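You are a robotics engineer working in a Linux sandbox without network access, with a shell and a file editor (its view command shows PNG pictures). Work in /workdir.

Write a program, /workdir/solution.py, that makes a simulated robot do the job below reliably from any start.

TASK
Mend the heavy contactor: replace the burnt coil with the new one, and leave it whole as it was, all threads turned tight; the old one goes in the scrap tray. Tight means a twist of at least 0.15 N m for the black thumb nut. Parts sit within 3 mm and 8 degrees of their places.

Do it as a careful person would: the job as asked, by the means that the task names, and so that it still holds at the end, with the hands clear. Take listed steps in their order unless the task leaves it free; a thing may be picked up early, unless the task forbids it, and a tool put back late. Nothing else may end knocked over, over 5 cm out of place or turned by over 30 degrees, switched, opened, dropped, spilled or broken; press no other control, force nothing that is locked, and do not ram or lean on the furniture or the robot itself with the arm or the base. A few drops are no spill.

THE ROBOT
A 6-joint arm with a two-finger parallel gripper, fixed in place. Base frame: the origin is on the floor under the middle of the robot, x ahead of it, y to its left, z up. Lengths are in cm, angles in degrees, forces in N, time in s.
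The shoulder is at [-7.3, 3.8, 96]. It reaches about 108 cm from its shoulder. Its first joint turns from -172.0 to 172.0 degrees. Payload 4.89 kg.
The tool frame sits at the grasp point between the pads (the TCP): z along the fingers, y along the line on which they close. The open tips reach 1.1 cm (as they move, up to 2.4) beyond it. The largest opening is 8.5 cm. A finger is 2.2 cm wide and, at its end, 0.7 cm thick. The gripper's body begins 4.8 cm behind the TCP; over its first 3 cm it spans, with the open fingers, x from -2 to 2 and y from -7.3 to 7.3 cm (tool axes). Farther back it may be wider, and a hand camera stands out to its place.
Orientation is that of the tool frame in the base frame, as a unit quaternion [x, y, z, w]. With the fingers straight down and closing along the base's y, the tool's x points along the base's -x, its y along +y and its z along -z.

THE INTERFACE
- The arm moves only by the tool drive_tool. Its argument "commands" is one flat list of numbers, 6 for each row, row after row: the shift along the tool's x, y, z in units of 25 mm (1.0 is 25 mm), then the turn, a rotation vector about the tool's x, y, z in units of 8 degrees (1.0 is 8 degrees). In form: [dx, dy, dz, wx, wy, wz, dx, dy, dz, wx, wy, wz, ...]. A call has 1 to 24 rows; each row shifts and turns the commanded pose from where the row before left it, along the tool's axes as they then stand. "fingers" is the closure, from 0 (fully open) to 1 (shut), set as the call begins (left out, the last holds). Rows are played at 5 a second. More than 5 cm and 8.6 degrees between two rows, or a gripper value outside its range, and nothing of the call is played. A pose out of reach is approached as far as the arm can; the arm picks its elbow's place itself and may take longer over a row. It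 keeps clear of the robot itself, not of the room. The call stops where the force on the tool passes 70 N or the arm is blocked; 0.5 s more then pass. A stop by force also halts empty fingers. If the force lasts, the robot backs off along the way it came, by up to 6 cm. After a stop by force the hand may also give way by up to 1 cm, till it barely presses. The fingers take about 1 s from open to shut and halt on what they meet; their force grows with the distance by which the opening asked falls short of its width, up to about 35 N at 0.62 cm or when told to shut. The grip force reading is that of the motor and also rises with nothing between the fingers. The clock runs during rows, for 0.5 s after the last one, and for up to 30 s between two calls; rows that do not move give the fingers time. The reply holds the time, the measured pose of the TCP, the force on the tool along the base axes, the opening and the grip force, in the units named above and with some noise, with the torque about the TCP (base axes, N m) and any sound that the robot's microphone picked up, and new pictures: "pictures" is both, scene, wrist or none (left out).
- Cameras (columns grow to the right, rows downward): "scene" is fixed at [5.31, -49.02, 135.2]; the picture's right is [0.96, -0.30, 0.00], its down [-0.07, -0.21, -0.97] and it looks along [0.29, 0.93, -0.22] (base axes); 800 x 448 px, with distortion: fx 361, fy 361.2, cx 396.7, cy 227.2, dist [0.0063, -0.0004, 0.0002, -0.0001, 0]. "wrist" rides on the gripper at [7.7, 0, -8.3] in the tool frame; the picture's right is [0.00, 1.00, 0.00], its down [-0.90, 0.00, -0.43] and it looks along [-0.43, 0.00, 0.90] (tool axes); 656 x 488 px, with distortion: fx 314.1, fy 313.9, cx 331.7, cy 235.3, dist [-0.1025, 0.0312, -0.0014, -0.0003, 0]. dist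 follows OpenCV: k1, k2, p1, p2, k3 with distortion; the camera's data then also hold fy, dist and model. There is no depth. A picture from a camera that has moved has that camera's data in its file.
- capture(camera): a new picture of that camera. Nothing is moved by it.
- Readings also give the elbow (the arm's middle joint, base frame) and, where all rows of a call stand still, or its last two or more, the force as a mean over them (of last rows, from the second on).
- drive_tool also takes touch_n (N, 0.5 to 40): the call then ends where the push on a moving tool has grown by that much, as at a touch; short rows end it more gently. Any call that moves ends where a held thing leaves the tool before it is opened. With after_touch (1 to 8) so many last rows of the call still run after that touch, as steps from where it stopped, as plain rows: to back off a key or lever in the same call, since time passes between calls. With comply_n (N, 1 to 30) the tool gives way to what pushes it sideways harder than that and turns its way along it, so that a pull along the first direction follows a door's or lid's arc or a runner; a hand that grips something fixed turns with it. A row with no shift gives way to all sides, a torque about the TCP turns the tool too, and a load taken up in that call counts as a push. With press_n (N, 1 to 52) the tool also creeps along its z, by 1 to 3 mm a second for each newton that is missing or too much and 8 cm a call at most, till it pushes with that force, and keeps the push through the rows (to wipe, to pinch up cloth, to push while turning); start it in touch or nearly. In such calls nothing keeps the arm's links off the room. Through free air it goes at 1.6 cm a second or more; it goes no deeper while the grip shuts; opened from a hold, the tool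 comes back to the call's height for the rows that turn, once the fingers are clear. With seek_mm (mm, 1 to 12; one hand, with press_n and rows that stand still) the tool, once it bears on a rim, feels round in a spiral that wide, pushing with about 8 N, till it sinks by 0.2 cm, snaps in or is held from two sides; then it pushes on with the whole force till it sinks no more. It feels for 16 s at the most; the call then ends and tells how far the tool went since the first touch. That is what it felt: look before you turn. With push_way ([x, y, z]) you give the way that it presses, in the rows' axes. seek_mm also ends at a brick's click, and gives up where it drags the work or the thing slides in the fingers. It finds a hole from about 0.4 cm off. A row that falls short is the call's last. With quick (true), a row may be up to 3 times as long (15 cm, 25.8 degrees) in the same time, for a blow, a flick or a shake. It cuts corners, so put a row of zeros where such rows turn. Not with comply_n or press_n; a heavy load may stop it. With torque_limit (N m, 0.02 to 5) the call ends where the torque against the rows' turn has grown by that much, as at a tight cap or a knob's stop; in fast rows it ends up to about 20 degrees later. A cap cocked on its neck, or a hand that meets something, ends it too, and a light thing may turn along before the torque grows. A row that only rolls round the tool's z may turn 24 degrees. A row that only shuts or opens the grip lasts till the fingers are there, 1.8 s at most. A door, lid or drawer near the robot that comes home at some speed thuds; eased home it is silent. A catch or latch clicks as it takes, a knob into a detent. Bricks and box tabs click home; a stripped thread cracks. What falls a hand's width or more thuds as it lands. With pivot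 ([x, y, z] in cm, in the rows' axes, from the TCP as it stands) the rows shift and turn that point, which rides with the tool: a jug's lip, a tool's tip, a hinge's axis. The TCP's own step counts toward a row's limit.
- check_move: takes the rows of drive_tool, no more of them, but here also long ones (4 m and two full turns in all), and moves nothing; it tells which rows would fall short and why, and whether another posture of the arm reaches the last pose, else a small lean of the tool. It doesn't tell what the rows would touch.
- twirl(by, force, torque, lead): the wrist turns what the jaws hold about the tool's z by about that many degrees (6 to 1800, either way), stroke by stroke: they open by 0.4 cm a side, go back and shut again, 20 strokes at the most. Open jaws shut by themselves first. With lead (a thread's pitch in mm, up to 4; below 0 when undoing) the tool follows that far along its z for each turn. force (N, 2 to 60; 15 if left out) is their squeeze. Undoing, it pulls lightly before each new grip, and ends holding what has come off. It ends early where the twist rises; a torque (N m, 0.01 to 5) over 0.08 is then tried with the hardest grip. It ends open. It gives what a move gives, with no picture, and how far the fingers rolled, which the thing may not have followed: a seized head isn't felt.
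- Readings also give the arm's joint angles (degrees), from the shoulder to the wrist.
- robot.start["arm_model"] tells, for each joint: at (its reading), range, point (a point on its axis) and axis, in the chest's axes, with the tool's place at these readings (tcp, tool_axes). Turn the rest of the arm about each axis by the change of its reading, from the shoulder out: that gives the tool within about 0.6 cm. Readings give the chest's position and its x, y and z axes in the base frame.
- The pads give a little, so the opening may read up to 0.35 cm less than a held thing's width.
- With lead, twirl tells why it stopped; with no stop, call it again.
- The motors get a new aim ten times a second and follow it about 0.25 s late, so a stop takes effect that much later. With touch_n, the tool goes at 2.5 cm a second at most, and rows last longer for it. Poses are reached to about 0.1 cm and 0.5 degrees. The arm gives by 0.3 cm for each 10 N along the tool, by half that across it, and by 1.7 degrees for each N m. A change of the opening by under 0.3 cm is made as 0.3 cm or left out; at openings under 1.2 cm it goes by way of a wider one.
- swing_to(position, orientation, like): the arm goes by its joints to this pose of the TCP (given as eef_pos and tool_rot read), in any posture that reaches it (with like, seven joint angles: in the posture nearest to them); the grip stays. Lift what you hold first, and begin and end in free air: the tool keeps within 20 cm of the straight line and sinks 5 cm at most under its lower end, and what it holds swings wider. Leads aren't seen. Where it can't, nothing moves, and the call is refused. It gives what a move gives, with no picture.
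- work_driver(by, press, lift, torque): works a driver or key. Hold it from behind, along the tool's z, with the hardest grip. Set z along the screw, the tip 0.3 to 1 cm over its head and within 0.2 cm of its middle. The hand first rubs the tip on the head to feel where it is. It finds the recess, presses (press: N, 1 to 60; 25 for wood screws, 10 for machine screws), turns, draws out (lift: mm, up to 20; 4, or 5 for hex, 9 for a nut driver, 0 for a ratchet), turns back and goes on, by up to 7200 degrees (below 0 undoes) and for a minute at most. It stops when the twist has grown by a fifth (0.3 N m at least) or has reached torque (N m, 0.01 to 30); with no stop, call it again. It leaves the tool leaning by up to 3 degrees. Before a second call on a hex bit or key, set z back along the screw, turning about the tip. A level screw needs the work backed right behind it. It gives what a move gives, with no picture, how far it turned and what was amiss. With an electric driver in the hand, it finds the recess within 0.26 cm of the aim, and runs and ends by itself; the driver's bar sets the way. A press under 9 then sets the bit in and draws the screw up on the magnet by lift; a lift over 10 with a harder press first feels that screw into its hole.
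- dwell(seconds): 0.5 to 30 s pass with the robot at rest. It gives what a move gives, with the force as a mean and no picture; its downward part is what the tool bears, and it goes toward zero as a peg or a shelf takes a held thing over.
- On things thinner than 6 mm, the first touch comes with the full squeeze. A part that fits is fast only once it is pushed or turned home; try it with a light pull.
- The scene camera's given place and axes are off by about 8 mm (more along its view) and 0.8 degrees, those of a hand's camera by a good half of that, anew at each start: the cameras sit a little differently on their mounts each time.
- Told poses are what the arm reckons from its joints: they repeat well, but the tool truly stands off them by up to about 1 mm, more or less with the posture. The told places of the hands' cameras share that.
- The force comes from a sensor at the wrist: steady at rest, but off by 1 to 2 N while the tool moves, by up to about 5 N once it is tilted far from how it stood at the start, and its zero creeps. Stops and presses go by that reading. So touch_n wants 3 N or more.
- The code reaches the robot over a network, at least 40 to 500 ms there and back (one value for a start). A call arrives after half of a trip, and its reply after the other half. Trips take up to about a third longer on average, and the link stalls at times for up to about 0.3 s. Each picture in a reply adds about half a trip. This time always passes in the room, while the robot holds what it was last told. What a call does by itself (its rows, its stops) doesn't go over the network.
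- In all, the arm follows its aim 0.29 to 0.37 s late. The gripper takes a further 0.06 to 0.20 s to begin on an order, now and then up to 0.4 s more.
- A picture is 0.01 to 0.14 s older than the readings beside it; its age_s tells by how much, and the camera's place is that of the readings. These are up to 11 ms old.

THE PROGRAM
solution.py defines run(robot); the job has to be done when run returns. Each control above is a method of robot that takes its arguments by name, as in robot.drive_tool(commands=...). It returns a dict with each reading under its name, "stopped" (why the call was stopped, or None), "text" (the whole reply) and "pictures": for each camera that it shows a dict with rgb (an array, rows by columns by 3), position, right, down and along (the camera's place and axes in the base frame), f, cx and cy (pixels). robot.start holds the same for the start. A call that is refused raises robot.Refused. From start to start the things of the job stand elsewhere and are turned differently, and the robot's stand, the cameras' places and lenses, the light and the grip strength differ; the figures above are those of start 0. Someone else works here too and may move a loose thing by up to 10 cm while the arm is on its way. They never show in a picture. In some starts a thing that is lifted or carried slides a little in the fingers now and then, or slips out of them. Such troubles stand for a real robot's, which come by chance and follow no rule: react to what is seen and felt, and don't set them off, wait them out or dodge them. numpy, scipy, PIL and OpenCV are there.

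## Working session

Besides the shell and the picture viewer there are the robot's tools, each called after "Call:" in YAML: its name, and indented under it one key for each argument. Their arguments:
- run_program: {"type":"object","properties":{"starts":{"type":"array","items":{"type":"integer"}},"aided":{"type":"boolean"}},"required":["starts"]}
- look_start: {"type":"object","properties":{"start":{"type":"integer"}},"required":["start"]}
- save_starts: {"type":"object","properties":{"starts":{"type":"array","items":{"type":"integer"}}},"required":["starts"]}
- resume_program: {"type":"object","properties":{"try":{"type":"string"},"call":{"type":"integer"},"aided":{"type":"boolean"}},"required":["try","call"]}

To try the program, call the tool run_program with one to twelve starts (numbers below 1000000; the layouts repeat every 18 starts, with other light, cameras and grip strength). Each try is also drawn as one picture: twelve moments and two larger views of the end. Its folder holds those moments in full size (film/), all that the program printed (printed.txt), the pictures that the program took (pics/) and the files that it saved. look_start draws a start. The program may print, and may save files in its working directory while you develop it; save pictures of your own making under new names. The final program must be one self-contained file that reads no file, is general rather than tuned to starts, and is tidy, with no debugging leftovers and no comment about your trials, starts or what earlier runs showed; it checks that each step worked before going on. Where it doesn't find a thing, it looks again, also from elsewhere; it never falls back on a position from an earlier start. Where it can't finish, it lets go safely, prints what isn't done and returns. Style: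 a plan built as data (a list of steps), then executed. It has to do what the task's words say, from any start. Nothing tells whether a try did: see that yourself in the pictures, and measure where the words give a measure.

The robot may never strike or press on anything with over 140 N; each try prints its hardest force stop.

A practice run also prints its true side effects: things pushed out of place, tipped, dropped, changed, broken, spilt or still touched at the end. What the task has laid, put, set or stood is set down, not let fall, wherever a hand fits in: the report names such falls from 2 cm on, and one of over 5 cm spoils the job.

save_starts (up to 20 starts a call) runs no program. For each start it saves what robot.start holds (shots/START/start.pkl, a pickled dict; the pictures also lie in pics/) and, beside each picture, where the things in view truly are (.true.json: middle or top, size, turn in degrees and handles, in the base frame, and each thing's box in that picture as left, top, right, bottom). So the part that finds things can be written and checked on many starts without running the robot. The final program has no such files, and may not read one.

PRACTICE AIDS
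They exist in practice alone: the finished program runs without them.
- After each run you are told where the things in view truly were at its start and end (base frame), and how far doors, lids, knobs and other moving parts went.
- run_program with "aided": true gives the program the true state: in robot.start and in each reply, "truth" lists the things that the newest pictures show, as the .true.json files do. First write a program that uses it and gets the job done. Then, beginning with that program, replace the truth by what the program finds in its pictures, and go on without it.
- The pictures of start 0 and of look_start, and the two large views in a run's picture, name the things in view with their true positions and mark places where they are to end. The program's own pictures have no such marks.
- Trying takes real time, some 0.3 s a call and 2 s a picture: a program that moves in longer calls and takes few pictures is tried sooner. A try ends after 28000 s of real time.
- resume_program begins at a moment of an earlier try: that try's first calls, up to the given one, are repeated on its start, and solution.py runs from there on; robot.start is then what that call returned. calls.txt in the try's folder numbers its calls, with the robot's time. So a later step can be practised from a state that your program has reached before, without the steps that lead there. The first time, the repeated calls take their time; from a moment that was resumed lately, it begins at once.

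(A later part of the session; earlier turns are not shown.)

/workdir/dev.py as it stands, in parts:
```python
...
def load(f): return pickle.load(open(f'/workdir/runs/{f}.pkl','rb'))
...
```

Call:
run_program:
  starts: [1100,1101,1102,1103,1104,1105,1106,1107,1108,1109,1110,1111]

```text
start 1100: the program ran to its end; ended at 1245 s after 187 calls; force stops 0; side effects: none; picture: runs/026_start1100/film.png
truly, at the start (base frame, cm): new coil middle [82.9, 8.1, 75.7], turned -170.0 degrees; terminal head middle [74.0, 19.0, 82.2], turned -90.0 degrees; arc cover middle [74.0, 19.0, 84.1], turned -90.0 degrees; black thumb nut middle [74.0, 24.1, 85.5], turned -90.0 degrees; black thumb nut middle [74.0, 13.9, 85.5], turned -90.0 degrees; burnt coil middle [74.0, 19.0, 77.5], turned -90.0 degrees; scrap tray top [67.5, 1.0, 74.4], turned 90.0 degrees
truly, at the end (base frame, cm): new coil middle [74.0, 19.1, 77.5], turned -90.0 degrees; terminal head middle [74.0, 19.0, 82.2], turned -90.0 degrees; arc cover middle [74.0, 19.1, 84.1], turned -90.0 degrees; black thumb nut middle [74.0, 24.1, 85.5], turned -103.0 degrees; black thumb nut middle [74.0, 13.9, 85.5], turned -95.0 degrees; burnt coil middle [67.5, 1.0, 76.1], turned -90.0 degrees; scrap tray top [67.5, 1.0, 74.4], turned 90.0 degrees; scrap tray middle [67.5, 1.0, 75.3], turned -90.0 degrees; contactor leaflet middle [103.5, 13.3, 87.3], turned -79.0 degrees; switch cam middle [89.8, 60.0, 74.6], turned -90.0 degrees
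The coil is replaced and the contactor is whole and tight again.

start 1101: the program ran to its end; ended at 1224 s after 178 calls; force stops 0; side effects: none; picture: runs/026_start1101/film.png
truly, at the start (base frame, cm): new coil middle [87.9, 31.5, 75.7], turned 24.0 degrees; terminal head middle [74.2, 30.4, 82.2], turned -45.0 degrees; arc cover middle [74.2, 30.4, 84.1], turned -45.0 degrees; black thumb nut middle [70.6, 34.0, 85.5], turned -45.0 degrees; black thumb nut middle [77.9, 26.8, 85.5], turned -45.0 degrees; burnt coil middle [74.2, 30.4, 77.5], turned -45.0 degrees; scrap tray top [82.4, 13.1, 74.4], turned 135.0 degrees
truly, at the end (base frame, cm): new coil middle [74.2, 30.4, 77.5], turned -45.0 degrees; terminal head middle [74.2, 30.5, 82.2], turned -45.0 degrees; arc cover middle [74.2, 30.4, 84.1], turned -45.0 degrees; black thumb nut middle [70.6, 34.0, 85.5], turned 141.0 degrees; black thumb nut middle [77.9, 26.8, 85.5], turned 133.0 degrees; burnt coil middle [82.4, 13.2, 76.1], turned -45.0 degrees; scrap tray top [82.4, 13.1, 74.4], turned 135.0 degrees; scrap tray middle [82.4, 13.1, 75.3], turned -45.0 degrees; contactor leaflet middle [102.6, 42.7, 87.3], turned -53.0 degrees; switch cam middle [56.4, 70.6, 74.6], turned -45.0 degrees
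The coil is replaced and the contactor is whole and tight again.

start 1102: the program ran to its end; ended at 1190 s after 178 calls; force stops 0; side effects: none; picture: runs/026_start1102/film.png
truly, at the start (base frame, cm): new coil middle [82.7, 45.7, 75.7], turned 122.0 degrees; return spring middle [65.8, 46.0, 79.7], turned -45.0 degrees; return spring middle [68.6, 43.1, 79.7], turned -45.0 degrees; magnet carrier middle [67.2, 44.5, 80.8], turned -45.0 degrees; terminal head middle [67.2, 44.5, 82.2], turned -45.0 degrees; arc cover middle [67.2, 44.5, 84.1], turned -45.0 degrees; black thumb nut middle [63.6, 48.2, 85.5], turned -45.0 degrees; black thumb nut middle [70.8, 40.9, 85.5], turned -45.0 degrees; burnt coil middle [67.2, 44.5, 77.5], turned -45.0 degrees; scrap tray top [75.3, 27.2, 74.4], turned 135.0 degrees
truly, at the end (base frame, cm): new coil middle [67.2, 44.5, 77.5], turned 135.0 degrees; magnet carrier middle [67.1, 44.5, 80.8], turned -45.0 degrees; terminal head middle [67.2, 44.5, 82.2], turned -45.0 degrees; arc cover middle [67.2, 44.5, 84.1], turned -45.0 degrees; black thumb nut middle [63.6, 48.2, 85.5], turned -35.0 degrees; black thumb nut middle [70.8, 40.9, 85.5], turned -37.0 degrees; burnt coil middle [75.3, 27.1, 76.1], turned -45.0 degrees; scrap tray top [75.3, 27.2, 74.4], turned 135.0 degrees; scrap tray middle [75.3, 27.2, 75.3], turned -45.0 degrees; contactor leaflet middle [97.4, 59.5, 87.3], turned -51.0 degrees; switch cam middle [49.4, 84.7, 74.6], turned -45.0 degrees
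The coil is replaced and the contactor is whole and tight again.

start 1103: the program ran to its end; ended at 1230 s after 178 calls; force stops 0; side effects: none; picture: runs/026_start1103/film.png
truly, at the start (base frame, cm): new coil middle [81.0, 39.0, 75.7], turned -109.0 degrees; terminal head middle [67.2, 44.5, 82.2], turned -45.0 degrees; arc cover middle [67.2, 44.5, 84.1], turned -45.0 degrees; black thumb nut middle [63.6, 48.2, 85.5], turned -45.0 degrees; black thumb nut middle [70.8, 40.9, 85.5], turned -45.0 degrees; burnt coil middle [67.2, 44.5, 77.5], turned -45.0 degrees; scrap tray top [75.3, 27.2, 74.4], turned 135.0 degrees
truly, at the end (base frame, cm): new coil middle [67.2, 44.6, 77.5], turned -45.0 degrees; terminal head middle [67.2, 44.5, 82.2], turned -45.0 degrees; arc cover middle [67.2, 44.6, 84.1], turned -45.0 degrees; black thumb nut middle [63.6, 48.2, 85.5], turned 132.0 degrees; black thumb nut middle [70.8, 40.9, 85.5], turned 130.0 degrees; burnt coil middle [75.4, 27.3, 76.1], turned -45.0 degrees; scrap tray top [75.3, 27.2, 74.4], turned 135.0 degrees; scrap tray middle [75.3, 27.2, 75.3], turned -45.0 degrees; contactor leaflet middle [91.0, 59.1, 87.3], turned -57.0 degrees; switch cam middle [49.4, 84.7, 74.6], turned -45.0 degrees
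The coil is replaced and the contactor is whole and tight again.

start 1104: the program ran to its end; ended at 1220 s after 180 calls; force stops 0; side effects: none; picture: runs/026_start1104/film.png
truly, at the start (base frame, cm): new coil middle [54.0, 71.4, 75.7], turned 73.0 degrees; terminal head middle [46.0, 65.8, 82.2], turned -45.0 degrees; arc cover middle [46.0, 65.8, 84.1], turned -45.0 degrees; black thumb nut middle [42.4, 69.4, 85.5], turned -45.0 degrees; black thumb nut middle [49.6, 62.2, 85.5], turned -45.0 degrees; burnt coil middle [46.0, 65.8, 77.5], turned -45.0 degrees; scrap tray top [54.1, 48.4, 74.4], turned 135.0 degrees; scrap tray middle [54.1, 48.4, 75.3], turned -45.0 degrees
truly, at the end (base frame, cm): new coil middle [46.0, 65.8, 77.5], turned 135.0 degrees; terminal head middle [46.0, 65.8, 82.2], turned -45.0 degrees; arc cover middle [45.9, 65.8, 84.1], turned -45.0 degrees; black thumb nut middle [42.4, 69.4, 85.5], turned 134.0 degrees; black thumb nut middle [49.6, 62.2, 85.5], turned 134.0 degrees; burnt coil middle [54.0, 48.5, 76.1], turned -45.0 degrees; scrap tray top [54.1, 48.4, 74.4], turned 135.0 degrees; scrap tray middle [54.1, 48.4, 75.3], turned -45.0 degrees; contactor leaflet middle [75.9, 79.1, 87.3], turned -56.0 degrees; switch cam middle [28.1, 105.9, 74.6], turned -45.0 degrees
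The coil is replaced and the contactor is whole and tight again.

start 1105: the program ran to its end; ended at 1197 s after 185 calls; force stops 0; side effects: none; picture: runs/026_start1105/film.png
truly, at the start (base frame, cm): new coil middle [73.9, -20.0, 75.7], turned 52.0 degrees; terminal head middle [64.0, -11.0, 82.2], turned -90.0 degrees; arc cover middle [64.0, -11.0, 84.1], turned -90.0 degrees; black thumb nut middle [64.0, -5.9, 85.5], turned -90.0 degrees; black thumb nut middle [64.0, -16.1, 85.5], turned -90.0 degrees; burnt coil middle [64.0, -11.0, 77.5], turned -90.0 degrees; scrap tray top [57.5, -29.0, 74.4], turned 90.0 degrees
truly, at the end (base frame, cm): new coil middle [64.0, -11.0, 77.5], turned 90.0 degrees; terminal head middle [64.1, -10.9, 82.2], turned -90.0 degrees; arc cover middle [64.1, -10.9, 84.1], turned -90.0 degrees; black thumb nut middle [64.0, -5.9, 85.5], turned -89.0 degrees; black thumb nut middle [64.0, -16.1, 85.5], turned -91.0 degrees; burnt coil middle [57.5, -29.0, 76.1], turned -90.0 degrees; scrap tray top [57.5, -29.0, 74.4], turned 90.0 degrees; scrap tray middle [57.5, -29.0, 75.3], turned -90.0 degrees; contactor leaflet middle [94.6, -16.6, 87.3], turned -99.0 degrees; switch cam middle [79.8, 30.0, 74.6], turned -90.0 degrees
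The coil is replaced and the contactor is whole and tight again.

start 1106: the program ran to its end; ended at 1185 s after 175 calls; force stops 0; side effects: none; picture: runs/026_start1106/film.png
truly, at the start (base frame, cm): new coil middle [41.8, -77.9, 75.7], turned 86.0 degrees; terminal head middle [44.5, -60.1, 82.2], turned -135.0 degrees; arc cover middle [44.5, -60.1, 84.1], turned -135.0 degrees; black thumb nut middle [48.1, -56.5, 85.5], turned -135.0 degrees; black thumb nut middle [40.9, -63.7, 85.5], turned -135.0 degrees; burnt coil middle [44.5, -60.1, 77.5], turned -135.0 degrees; scrap tray top [28.7, -72.7, 74.4], turned 134.0 degrees
truly, at the end (base frame, cm): new coil middle [44.6, -60.2, 77.5], turned 45.0 degrees; terminal head middle [44.6, -60.1, 82.2], turned -135.0 degrees; arc cover middle [44.6, -60.2, 84.1], turned -135.0 degrees; black thumb nut middle [48.1, -56.5, 85.5], turned -138.0 degrees; black thumb nut middle [40.9, -63.7, 85.5], turned 44.0 degrees; burnt coil middle [28.7, -72.8, 76.1], turned -136.0 degrees; scrap tray top [28.7, -72.7, 74.4], turned 134.0 degrees; scrap tray middle [28.7, -72.7, 75.3], turned -46.0 degrees; contactor leaflet middle [60.2, -87.4, 87.3], turned -145.0 degrees; switch cam middle [84.7, -42.3, 74.6], turned -135.0 degrees
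The coil is replaced and the contactor is whole and tight again.

start 1107: the program ran to its end; ended at 1165 s after 177 calls; force stops 0; side effects: none; picture: runs/026_start1107/film.png
truly, at the start (base frame, cm): new coil middle [80.2, -19.1, 75.7], turned 117.0 degrees; terminal head middle [69.0, -16.0, 82.2], turned -90.0 degrees; arc cover middle [69.0, -16.0, 84.1], turned -90.0 degrees; black thumb nut middle [69.0, -10.9, 85.5], turned -90.0 degrees; black thumb nut middle [69.0, -21.1, 85.5], turned -90.0 degrees; burnt coil middle [69.0, -16.0, 77.5], turned -90.0 degrees; scrap tray top [62.5, -34.0, 74.4], turned 90.0 degrees; switch cam middle [84.8, 25.0, 74.6], turned -90.0 degrees
truly, at the end (base frame, cm): new coil middle [69.1, -16.0, 77.5], turned 90.0 degrees; terminal head middle [69.0, -16.1, 82.2], turned -90.0 degrees; arc cover middle [69.0, -16.0, 84.1], turned -90.0 degrees; black thumb nut middle [69.0, -10.9, 85.5], turned -94.0 degrees; black thumb nut middle [69.0, -21.1, 85.5], turned -93.0 degrees; burnt coil middle [62.5, -34.1, 76.1], turned -90.0 degrees; scrap tray top [62.5, -34.0, 74.4], turned 90.0 degrees; scrap tray middle [62.5, -34.0, 75.3], turned -90.0 degrees; contactor leaflet middle [101.5, -20.0, 87.3], turned -78.0 degrees; switch cam middle [84.8, 25.0, 74.6], turned -90.0 degrees
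The coil is replaced and the contactor is whole and tight again.

start 1108: the program ran to its end; ended at 1154 s after 179 calls; force stops 0; side effects: none; picture: runs/026_start1108/film.png
truly, at the start (base frame, cm): new coil middle [75.7, -50.0, 75.7], turned -111.0 degrees; terminal head middle [58.7, -53.0, 82.2], turned -135.0 degrees; arc cover middle [58.7, -53.0, 84.1], turned -135.0 degrees; black thumb nut middle [62.3, -49.4, 85.5], turned -135.0 degrees; black thumb nut middle [55.1, -56.6, 85.5], turned -135.0 degrees; burnt coil middle [58.7, -53.0, 77.5], turned -135.0 degrees; scrap tray top [46.4, -68.6, 74.4], turned -46.0 degrees
truly, at the end (base frame, cm): new coil middle [58.7, -53.1, 77.5], turned -135.0 degrees; terminal head middle [58.8, -53.1, 82.2], turned -135.0 degrees; arc cover middle [58.7, -53.1, 84.1], turned -135.0 degrees; black thumb nut middle [62.3, -49.4, 85.5], turned 44.0 degrees; black thumb nut middle [55.1, -56.6, 85.5], turned 51.0 degrees; burnt coil middle [46.4, -68.7, 76.1], turned -136.0 degrees; scrap tray top [46.4, -68.6, 74.4], turned -46.0 degrees; scrap tray middle [46.4, -68.6, 75.3], turned 134.0 degrees; contactor leaflet middle [74.5, -80.4, 87.3], turned -150.0 degrees; switch cam middle [98.9, -35.2, 74.6], turned -135.0 degrees
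The coil is replaced and the contactor is whole and tight again.

start 1109: the program ran to its end; ended at 1279 s after 187 calls; force stops 0; side effects: none; picture: runs/026_start1109/film.png
truly, at the start (base frame, cm): new coil middle [17.9, 54.0, 75.7], turned -56.0 degrees; magnet carrier middle [21.0, 64.0, 80.8], turned 0.0 degrees; terminal head middle [21.0, 64.0, 82.2], turned 0.0 degrees; arc cover middle [21.0, 64.0, 84.1], turned 0.0 degrees; black thumb nut middle [15.9, 64.0, 85.5], turned 0.0 degrees; black thumb nut middle [26.1, 64.0, 85.5], turned 0.0 degrees; burnt coil middle [21.0, 64.0, 77.5], turned 0.0 degrees; scrap tray top [33.8, 74.0, 74.4], turned 26.0 degrees
truly, at the end (base frame, cm): new coil middle [21.0, 64.1, 77.5], turned 0.0 degrees; magnet carrier middle [21.0, 64.0, 80.8], turned 0.0 degrees; terminal head middle [21.0, 64.0, 82.2], turned 0.0 degrees; arc cover middle [21.0, 64.1, 84.1], turned 0.0 degrees; black thumb nut middle [15.9, 64.0, 85.5], turned -1.0 degrees; black thumb nut middle [26.1, 64.0, 85.5], turned -2.0 degrees; burnt coil middle [33.8, 74.0, 76.1], turned -19.0 degrees; scrap tray top [33.8, 74.0, 74.4], turned 26.0 degrees; scrap tray middle [33.8, 74.0, 75.3], turned -154.0 degrees; contactor leaflet middle [25.4, 95.9, 87.3], turned -4.0 degrees; switch cam middle [-20.0, 79.8, 74.6], turned 0.0 degrees
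The coil is replaced and the contactor is whole and tight again.

start 1110: the program ran to its end; ended at 1178 s after 177 calls; force stops 0; side effects: none; picture: runs/026_start1110/film.png
truly, at the start (base frame, cm): new coil middle [64.8, 40.4, 75.7], turned -75.0 degrees; terminal head middle [38.9, 51.6, 82.2], turned -45.0 degrees; arc cover middle [38.9, 51.6, 84.1], turned -45.0 degrees; black thumb nut middle [35.3, 55.2, 85.5], turned -45.0 degrees; black thumb nut middle [42.5, 48.0, 85.5], turned -45.0 degrees; burnt coil middle [38.9, 51.6, 77.5], turned -45.0 degrees; scrap tray top [47.0, 34.3, 74.4], turned 135.0 degrees; scrap tray middle [47.0, 34.3, 75.3], turned -45.0 degrees; grey lead middle [60.5, 23.5, 74.3]; grey plug middle [67.8, 34.3, 74.6], turned -45.0 degrees
truly, at the end (base frame, cm): new coil middle [39.0, 51.6, 77.5], turned -45.0 degrees; terminal head middle [39.0, 51.6, 82.2], turned -45.0 degrees; arc cover middle [39.0, 51.6, 84.1], turned -45.0 degrees; black thumb nut middle [35.3, 55.2, 85.5], turned -46.0 degrees; black thumb nut middle [42.5, 48.0, 85.5], turned -47.0 degrees; burnt coil middle [47.2, 34.3, 76.1], turned -45.0 degrees; scrap tray top [47.0, 34.3, 74.4], turned 135.0 degrees; scrap tray middle [47.0, 34.3, 75.3], turned -45.0 degrees; contactor leaflet middle [68.1, 66.0, 87.3], turned -49.0 degrees; switch cam middle [21.1, 91.8, 74.6], turned -45.0 degrees
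The coil is replaced and the contactor is whole and tight again.

start 1111: the program ran to its end; ended at 1275 s after 189 calls; force stops 0; side effects: none; picture: runs/026_start1111/film.png
truly, at the start (base frame, cm): new coil middle [47.5, 67.9, 75.7], turned 32.0 degrees; terminal head middle [31.8, 65.8, 82.2], turned -45.0 degrees; arc cover middle [31.8, 65.8, 84.1], turned -45.0 degrees; black thumb nut middle [28.2, 69.4, 85.5], turned -45.0 degrees; black thumb nut middle [35.4, 62.2, 85.5], turned -45.0 degrees; burnt coil middle [31.8, 65.8, 77.5], turned -45.0 degrees; scrap tray top [41.4, 52.8, 74.4], turned 180.0 degrees; scrap tray middle [41.4, 52.8, 75.3], turned 0.0 degrees; grey lead middle [53.4, 37.7, 74.3]
truly, at the end (base frame, cm): new coil middle [31.8, 65.8, 77.5], turned 135.0 degrees; terminal head middle [31.8, 65.8, 82.2], turned -45.0 degrees; arc cover middle [31.8, 65.8, 84.1], turned -45.0 degrees; black thumb nut middle [28.2, 69.4, 85.5], turned -45.0 degrees; black thumb nut middle [35.4, 62.2, 85.5], turned -40.0 degrees; burnt coil middle [41.4, 52.8, 76.1], turned -45.0 degrees; scrap tray top [41.4, 52.8, 74.4], turned 180.0 degrees; scrap tray middle [41.4, 52.8, 75.3], turned 0.0 degrees; contactor leaflet middle [57.8, 87.1, 87.3], turned -48.0 degrees; switch cam middle [14.0, 105.9, 74.6], turned -45.0 degrees
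The coil is replaced and the contactor is whole and tight again.
```

```bash
cd /workdir; ls runs/026_start1100 runs/026_start1100/film; ls runs/026_start1100/pics | wc -l; head -c 1500 runs/026_start1100/calls.txt; echo; tail -22 runs/026_start1100/calls.txt | cut -c1-200
```

```text
runs/026_start1100:
calls.txt
film
film.png
pics
printed.txt
solution.py

runs/026_start1100/film:
00_0s.png
01_25s.png
02_51s.png
03_95s.png
04_181s.png
05_321s.png
06_510s.png
07_599s.png
08_707s.png
09_828s.png
10_1051s.png
11_1245s.png
158
1 1.6 s drive_tool
2 4.4 s drive_tool
3 8.9 s drive_tool
4 12.0 s drive_tool
5 17.9 s drive_tool
6 19.4 s drive_tool
7 25.3 s drive_tool
8 29.0 s drive_tool
9 33.3 s drive_tool
10 37.5 s drive_tool
11 45.5 s drive_tool
12 51.0 s drive_tool
13 52.5 s drive_tool
14 69.8 s drive_tool
15 75.8 s drive_tool
16 77.2 s drive_tool
17 95.5 s drive_tool
18 101.4 s drive_tool
19 102.8 s drive_tool
20 111.4 s drive_tool
21 115.5 s drive_tool
22 117.2 s drive_tool
23 181.2 s twirl
24 256.9 s twirl
25 302.9 s twirl
26 303.9 s drive_tool
27 305.4 s drive_tool
28 308.9 s drive_tool
29 312.7 s drive_tool
30 314.0 s drive_tool
31 315.9 s drive_tool
32 318.2 s drive_tool
33 321.2 s drive_tool
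34 325.2 s drive_tool
35 327.8 s drive_tool
36 403.3 s twirl
37 478.8 s twirl
38 510.5 s twirl
39 511.6 s drive_tool
40 513.0 s drive_tool
41 516.6 s drive_tool
42 520.2 s drive_tool
43 522.1 s drive_tool
44 524.0 s drive_tool
45 526.1 s drive_tool
46 529.1 s drive_tool
47 533.2 s drive_tool
48 535.2 s drive_tool
49 538.3 s drive_tool
50 542.1 s drive_tool
51 543.8 s drive_tool
52 545.6 s drive_tool
53 547.6 s drive_tool
54 550.5 s drive_tool
55 554.6 s drive_tool
56 556.6 s drive_tool
57 559.9 s drive_tool
58 563.5 s drive_tool
59 564.8 s drive_tool
60 566.7 s drive_tool
61 568.6 s drive_tool
62 571.1 s drive_tool
63 575.3 s drive_tool
64 577.8 s drive_tool
65 582.0 s drive_tool
66 585.8 s drive_tool
67 587.3 s drive_tool
68 589.1 s drive_tool
69 591.3 s drive_tool
70 595.0 s drive_tool
71 598.9 s drive_to
166 1034.9 s drive_tool
167 1039.1 s drive_tool
168 1043.1 s drive_tool
169 1045.6 s drive_tool
170 1048.6 s drive_tool
171 1051.2 s drive_tool
172 1052.7 s drive_tool
173 1054.5 s drive_tool
174 1056.7 s drive_tool
175 1059.5 s drive_tool
176 1121.9 s twirl
177 1183.7 s twirl
178 1219.6 s twirl
179 1221.1 s drive_tool
180 1222.5 s drive_tool
181 1226.4 s drive_tool
182 1229.8 s drive_tool
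183 1231.3 s drive_tool
184 1236.4 s drive_tool
185 1239.5 s drive_tool
186 1241.6 s drive_tool
187 1244.7 s drive_tool
```

View /workdir/runs/026_start1109/film.png

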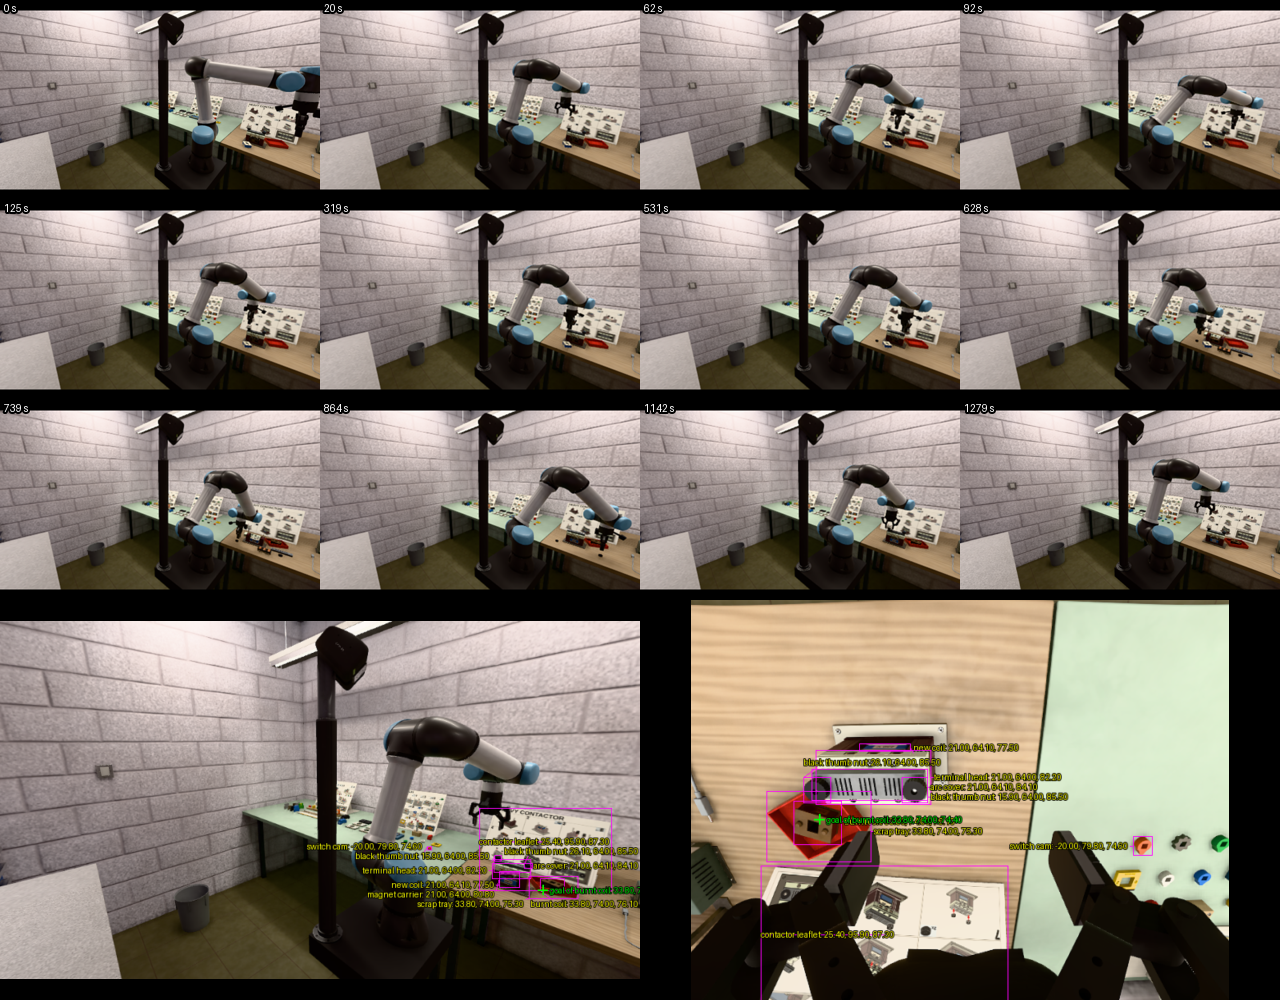

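```bash
cd /workdir && ls runs/026_start1100/pics | head -8; cat runs/026_start1100/pics/$(ls runs/026_start1100/pics | grep json | sed -n 5p) | head -c 700; echo; python3 - <<'E'
import glob,json,cv2,numpy as np
ims=[]
for s in range(1100,1112):
    fs=sorted(glob.glob(f'runs/026_start{s}/pics/*wrist*.json'))
    z=[json.load(open(f))['position'][2]-74 for f in fs]
    print(s,len(fs),' '.join('%.0f'%a for a in z))
    f=sorted(glob.glob(f'runs/026_start{s}/pics/*wrist*.png')+glob.glob(f'runs/026_start{s}/pics/*wrist*.jpg'))[-2]
    im=cv2.imread(f)[40:330,170:610].copy()
    cv2.putText(im,str(s),(5,22),0,0.7,(0,0,255),2); ims.append(im)
cv2.imwrite('v.png',np.vstack([np.hstack(ims[i:i+3]) for i in range(0,12,3)]))
E
```

```text
000_scene.json
000_scene.png
000_wrist.json
000_wrist.png
002_wrist.json
002_wrist.png
003_wrist.json
003_wrist.png
{"position": [63.14, 7.0, 108.39], "right": [-0.0024, 1.0, 0.0015], "down": [0.9027, 0.0015, 0.4303], "along": [0.4303, 0.0023, -0.9027], "f": 314.1, "cx": 331.7, "cy": 235.3, "fy": 313.9, "dist": [-0.1025, 0.0312, -0.0014, -0.0003, 0], "model": "radial", "age_s": 0.048}
1100 78 40 45 34 34 34 27 27 27 25 24 24 24 24 27 22 16 27 22 17 26 20 17 23 18 16 22 16 16 21 16 19 31 31 24 24 21 16 17 18 13 17 16 31 31 24 24 16 11 18 16 11 21 16 11 21 16 11 22 16 11 23 16 11 26 16 11 28 26 25 16 11 28 26 25 34 34 34 34
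1101 72 44 45 45 35 35 35 35 28 28 28 28 26 24 24 24 24 27 22 17 27 22 17 26 20 16 23 18 16 22 16 17 21 16 17 21 16 16 18 13 17 16 11 18 16 11 21 16 11 21 16 11 22 16 11 23 16 11 26 16 11 28 26 25 16 11 28 26 25 34 34 34 34
1102 73 45 45 45 45 34 34 34 34 27 27 27 27 25 24 24 24 24 27 22 17 27 22 17 26 20 16 23 18 16 22 16 17 21 16 17 21 16 17 18 13 17 16 11 18 17 11 21 17 11 21 16 11 22 16 11 23 16 11 26 16 11 28 26 25 16 11 28 26 25 34 34 34 34
1103 71 42 45 35 35 35 35 28 28 28 28 26 24 24 24 24 27 22 17 27 22 17 26 20 16 23 18 16 22 16 17 21 16 17 21 16 17 18 13 17 16 11 18 17 11 21 17 11 21 17 11 22 16 11 23 16 11 26 17 11 28 26 25 17 11 28 26 25 34 34 34 34
1104 70 39 45 45 33 33 33 26 26 26 24 24 24 24 24 27 22 17 27 22 17 26 20 16 23 18 16 22 16 17 21 16 17 21 16 17 18 13 17 16 11 18 16 11 21 16 11 21 16 11 22 16 11 23 16 11 26 16 11 28 26 25 16 11 28 26 25 34 34 34 34
1105 77 47 46 34 34 34 34 27 27 27 27 24 24 24 24 24 27 22 17 27 22 17 26 20 17 23 18 16 22 16 17 21 16 17 21 16 17 18 13 17 16 11 18 17 11 21 17 11 21 16 11 17 22 16 11 23 16 11 26 16 11 28 26 25 16 31 31 24 24 17 11 28 26 25 34 34 34 34
1106 71 46 45 34 34 34 34 27 27 27 27 25 24 24 24 24 27 22 17 27 22 17 26 20 16 23 18 16 22 16 17 21 16 16 21 16 17 18 13 17 16 11 18 17 11 21 16 11 21 16 11 22 16 11 23 16 11 26 16 11 28 26 25 16 11 28 26 25 34 34 34 34
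1107 71 39 45 35 35 35 35 28 28 28 28 26 24 24 24 24 27 22 17 27 22 17 26 20 16 23 18 16 22 16 16 21 16 16 21 16 16 18 13 17 16 11 18 16 11 21 16 11 21 16 11 22 16 11 23 16 11 26 16 11 28 26 25 16 11 28 26 25 34 34 34 34
1108 70 38 45 34 34 34 27 27 27 27 25 24 24 24 24 27 22 17 27 22 17 26 20 16 23 18 16 22 16 16 21 16 17 21 16 16 18 13 17 16 11 18 16 11 21 17 11 21 16 11 22 16 11 23 16 11 26 16 11 28 26 25 16 11 28 26 25 34 34 34 34
1109 78 41 45 45 45 33 33 33 33 26 26 26 26 24 24 24 24 24 27 22 16 27 22 17 26 20 16 23 18 16 22 16 16 21 16 17 21 16 16 18 13 17 16 11 18 16 11 21 16 11 21 16 31 31 24 24 16 11 22 16 11 23 16 11 26 17 11 28 26 25 16 11 28 26 25 34 34 34 34
1110 70 47 46 34 34 34 34 27 27 27 24 24 24 24 24 27 22 17 27 22 17 26 20 16 23 18 16 22 16 16 21 16 17 21 16 16 18 13 17 16 11 18 16 11 21 17 11 21 16 11 22 16 11 23 16 11 26 16 11 28 26 25 16 11 28 26 25 34 34 34 34
1111 78 39 45 45 33 33 33 26 26 26 26 24 24 24 24 24 27 22 17 27 22 17 26 20 16 23 17 16 22 16 16 21 16 16 21 16 16 18 13 17 16 11 20 31 31 24 24 16 11 18 16 11 21 16 11 21 16 11 22 16 11 23 16 11 26 16 11 28 26 25 16 11 28 26 25 34 34 34 34
```

View /workdir/v.png

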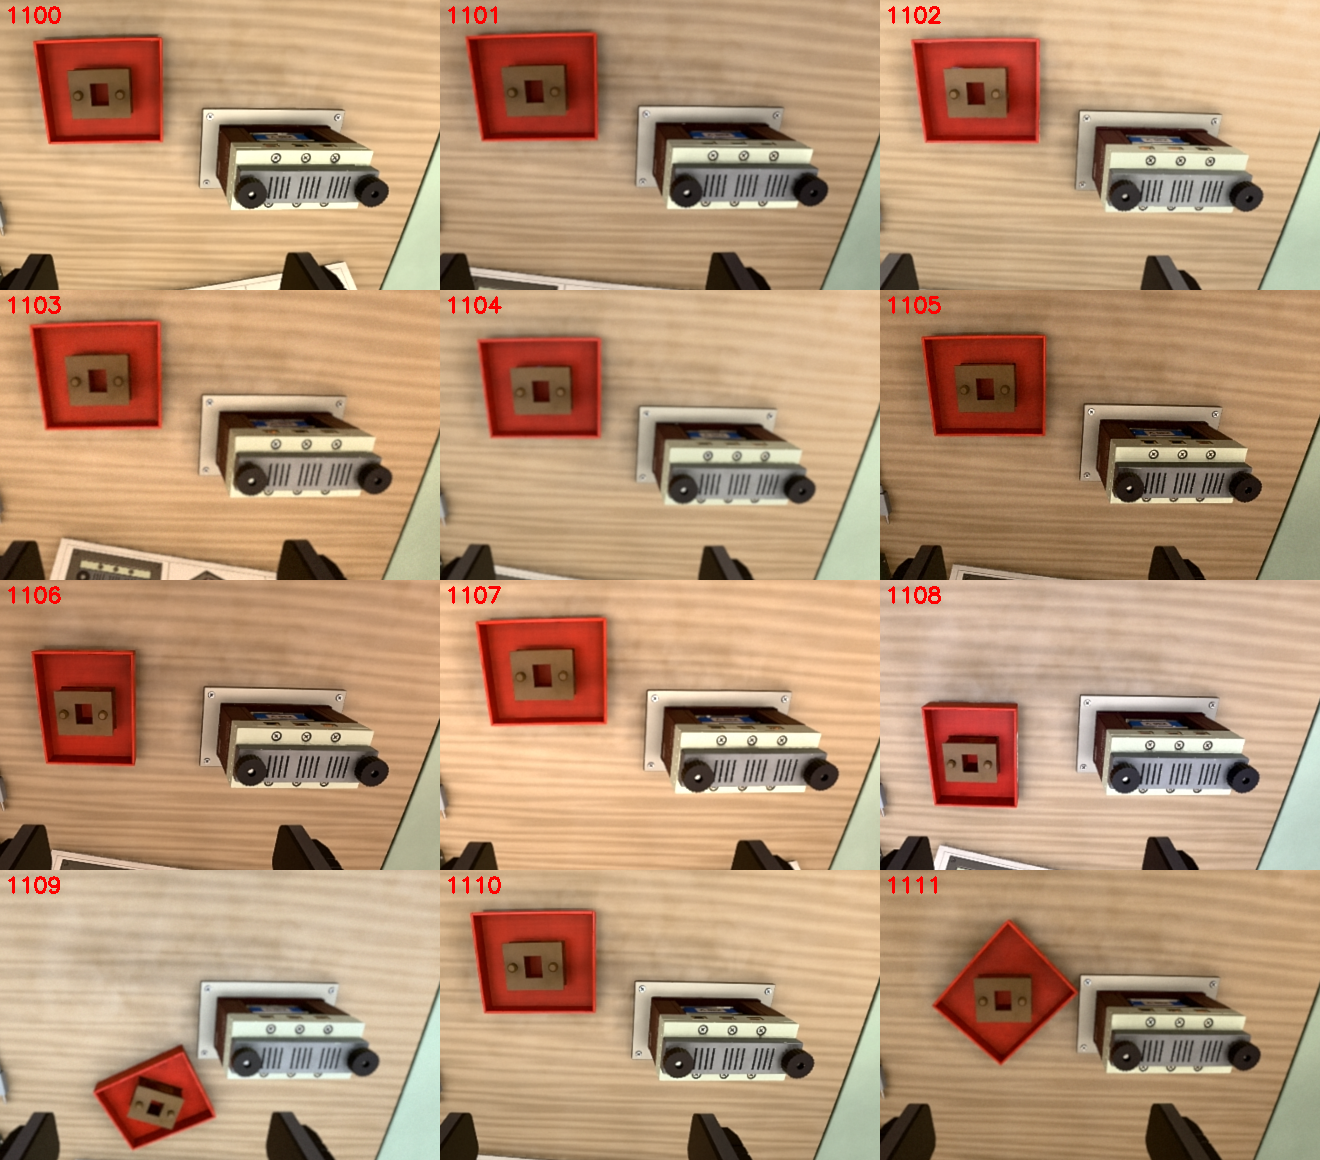

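```bash
cd /workdir && python3 - <<'E'
import glob,json,cv2,numpy as np,os
rows=[]
for s in (1100,1105,1109,1111):
    fs=sorted(glob.glob(f'runs/026_start{s}/pics/*wrist*.json'))
    z=[round(json.load(open(f))['position'][2]-74) for f in fs]
    for i in range(len(z)-1):
        if z[i]==31 and z[i+1]==31:
            row=[]
            for k in (i-2,i-1,i,i+2):
                im=cv2.resize(cv2.imread(fs[k][:-4]+'png'),None,fx=.55,fy=.55,interpolation=cv2.INTER_AREA)
                cv2.putText(im,f'{s} {os.path.basename(fs[k])[:3]}',(5,20),0,0.6,(0,0,255),2); row.append(im)
            rows.append(np.hstack(row))
cv2.imwrite('v.png',np.vstack(rows))
E
```

```text
(no output)
```

View /workdir/v.png

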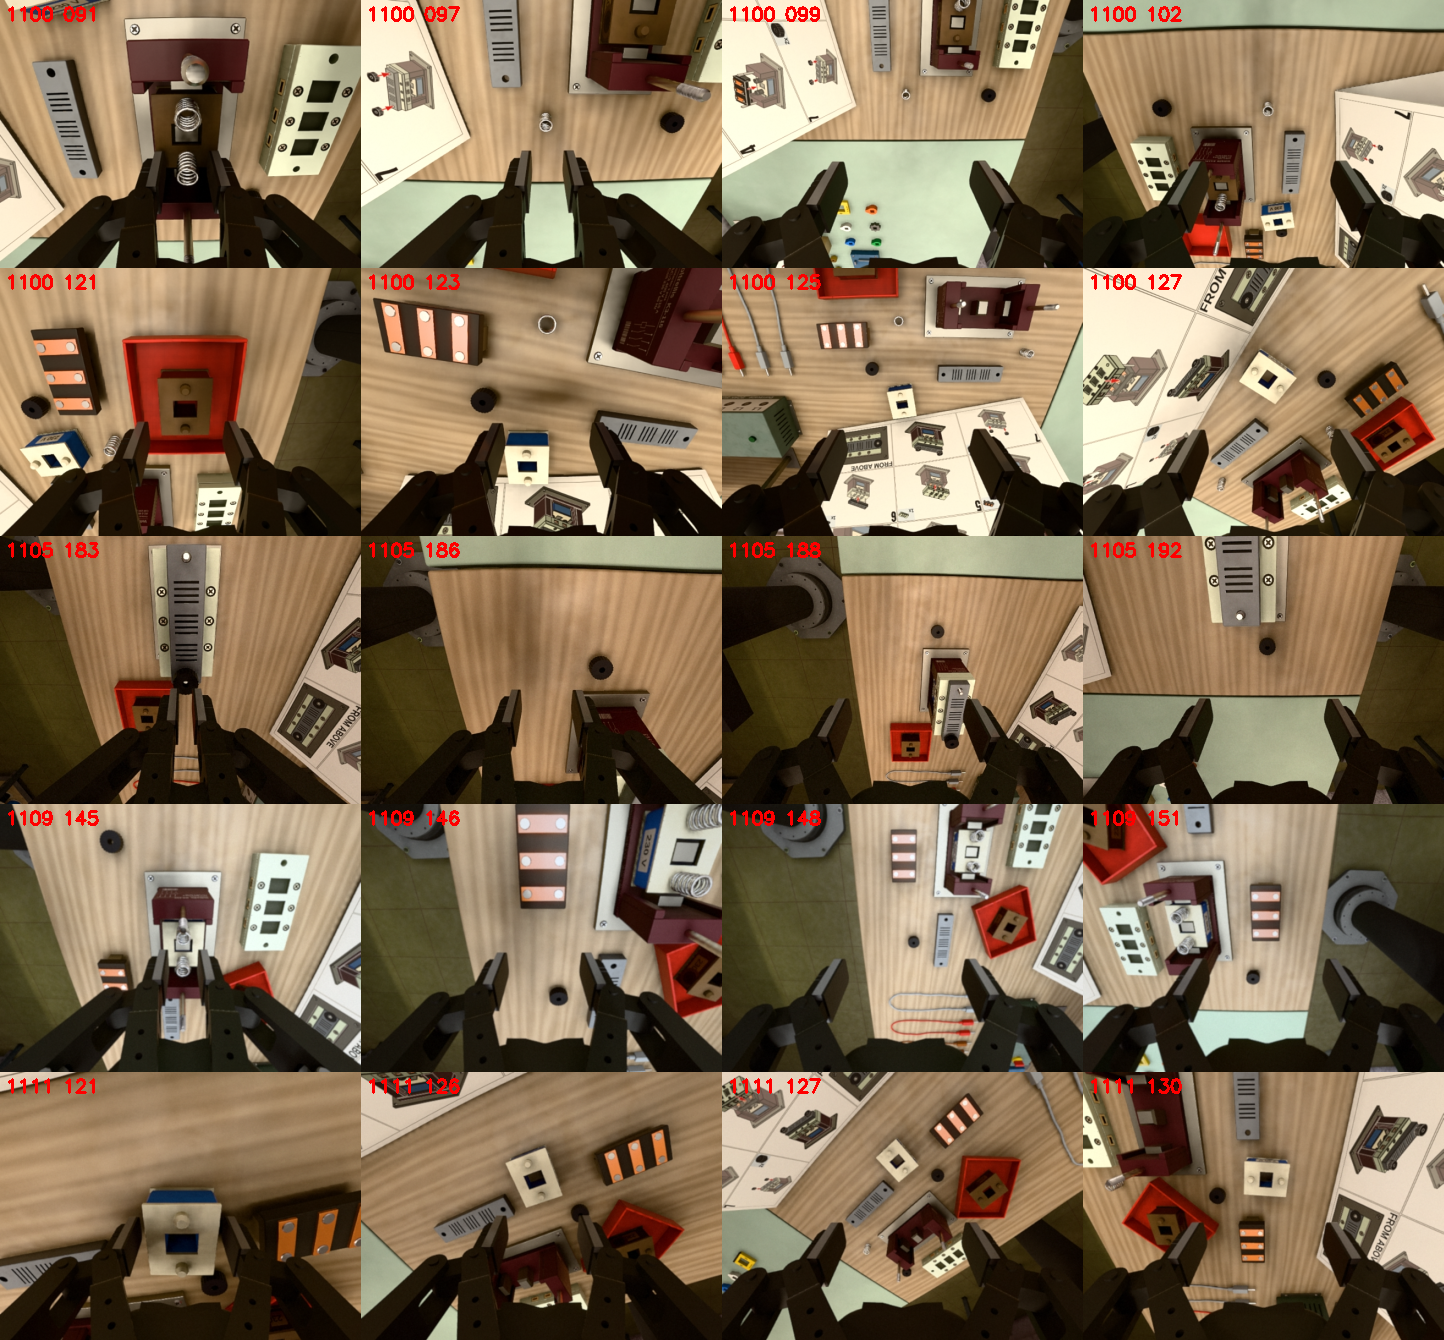

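```bash
cd /workdir && md5sum solution.py runs/026_start1100/solution.py runs/026_start1111/solution.py && grep -nE "^import|^from|print\(" solution.py && grep -niE "trial|debug|todo|truth|start [0-9]|pickle|\bopen\(" solution.py; python3 -m pyflakes solution.py 2>&1 | head -3; cat runs/026_start11*/printed.txt | sort | uniq -c
```

```text
fe39d7b63149004c277ef6cb487ebe01  solution.py
fe39d7b63149004c277ef6cb487ebe01  runs/026_start1100/solution.py
fe39d7b63149004c277ef6cb487ebe01  runs/026_start1111/solution.py
7:import collections
8:import functools
9:import itertools
11:import cv2
12:import numpy as np
13:from scipy.optimize import least_squares
14:from scipy.spatial.transform import Rotation
1666:            print(f'Stopped at "{action} {subject}": {trouble}.')
1667:            print('Not done:', '; '.join(' '.join(step) for step in PLAN[index:]))
1670:    print('The coil is replaced and the contactor is whole and tight again.')
447:            trials = np.array([nudged(where, changes * np.repeat([1, 8 + 60 / length], 3)) for where in poses])
448:            scores = self.score(trials.reshape(-1, 4, 4), slack).reshape(len(poses), -1)
449:            poses = trials[np.arange(len(poses)), scores.argmax(1)]
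python3.13: No module named pyflakes
     12 The coil is replaced and the contactor is whole and tight again.
```

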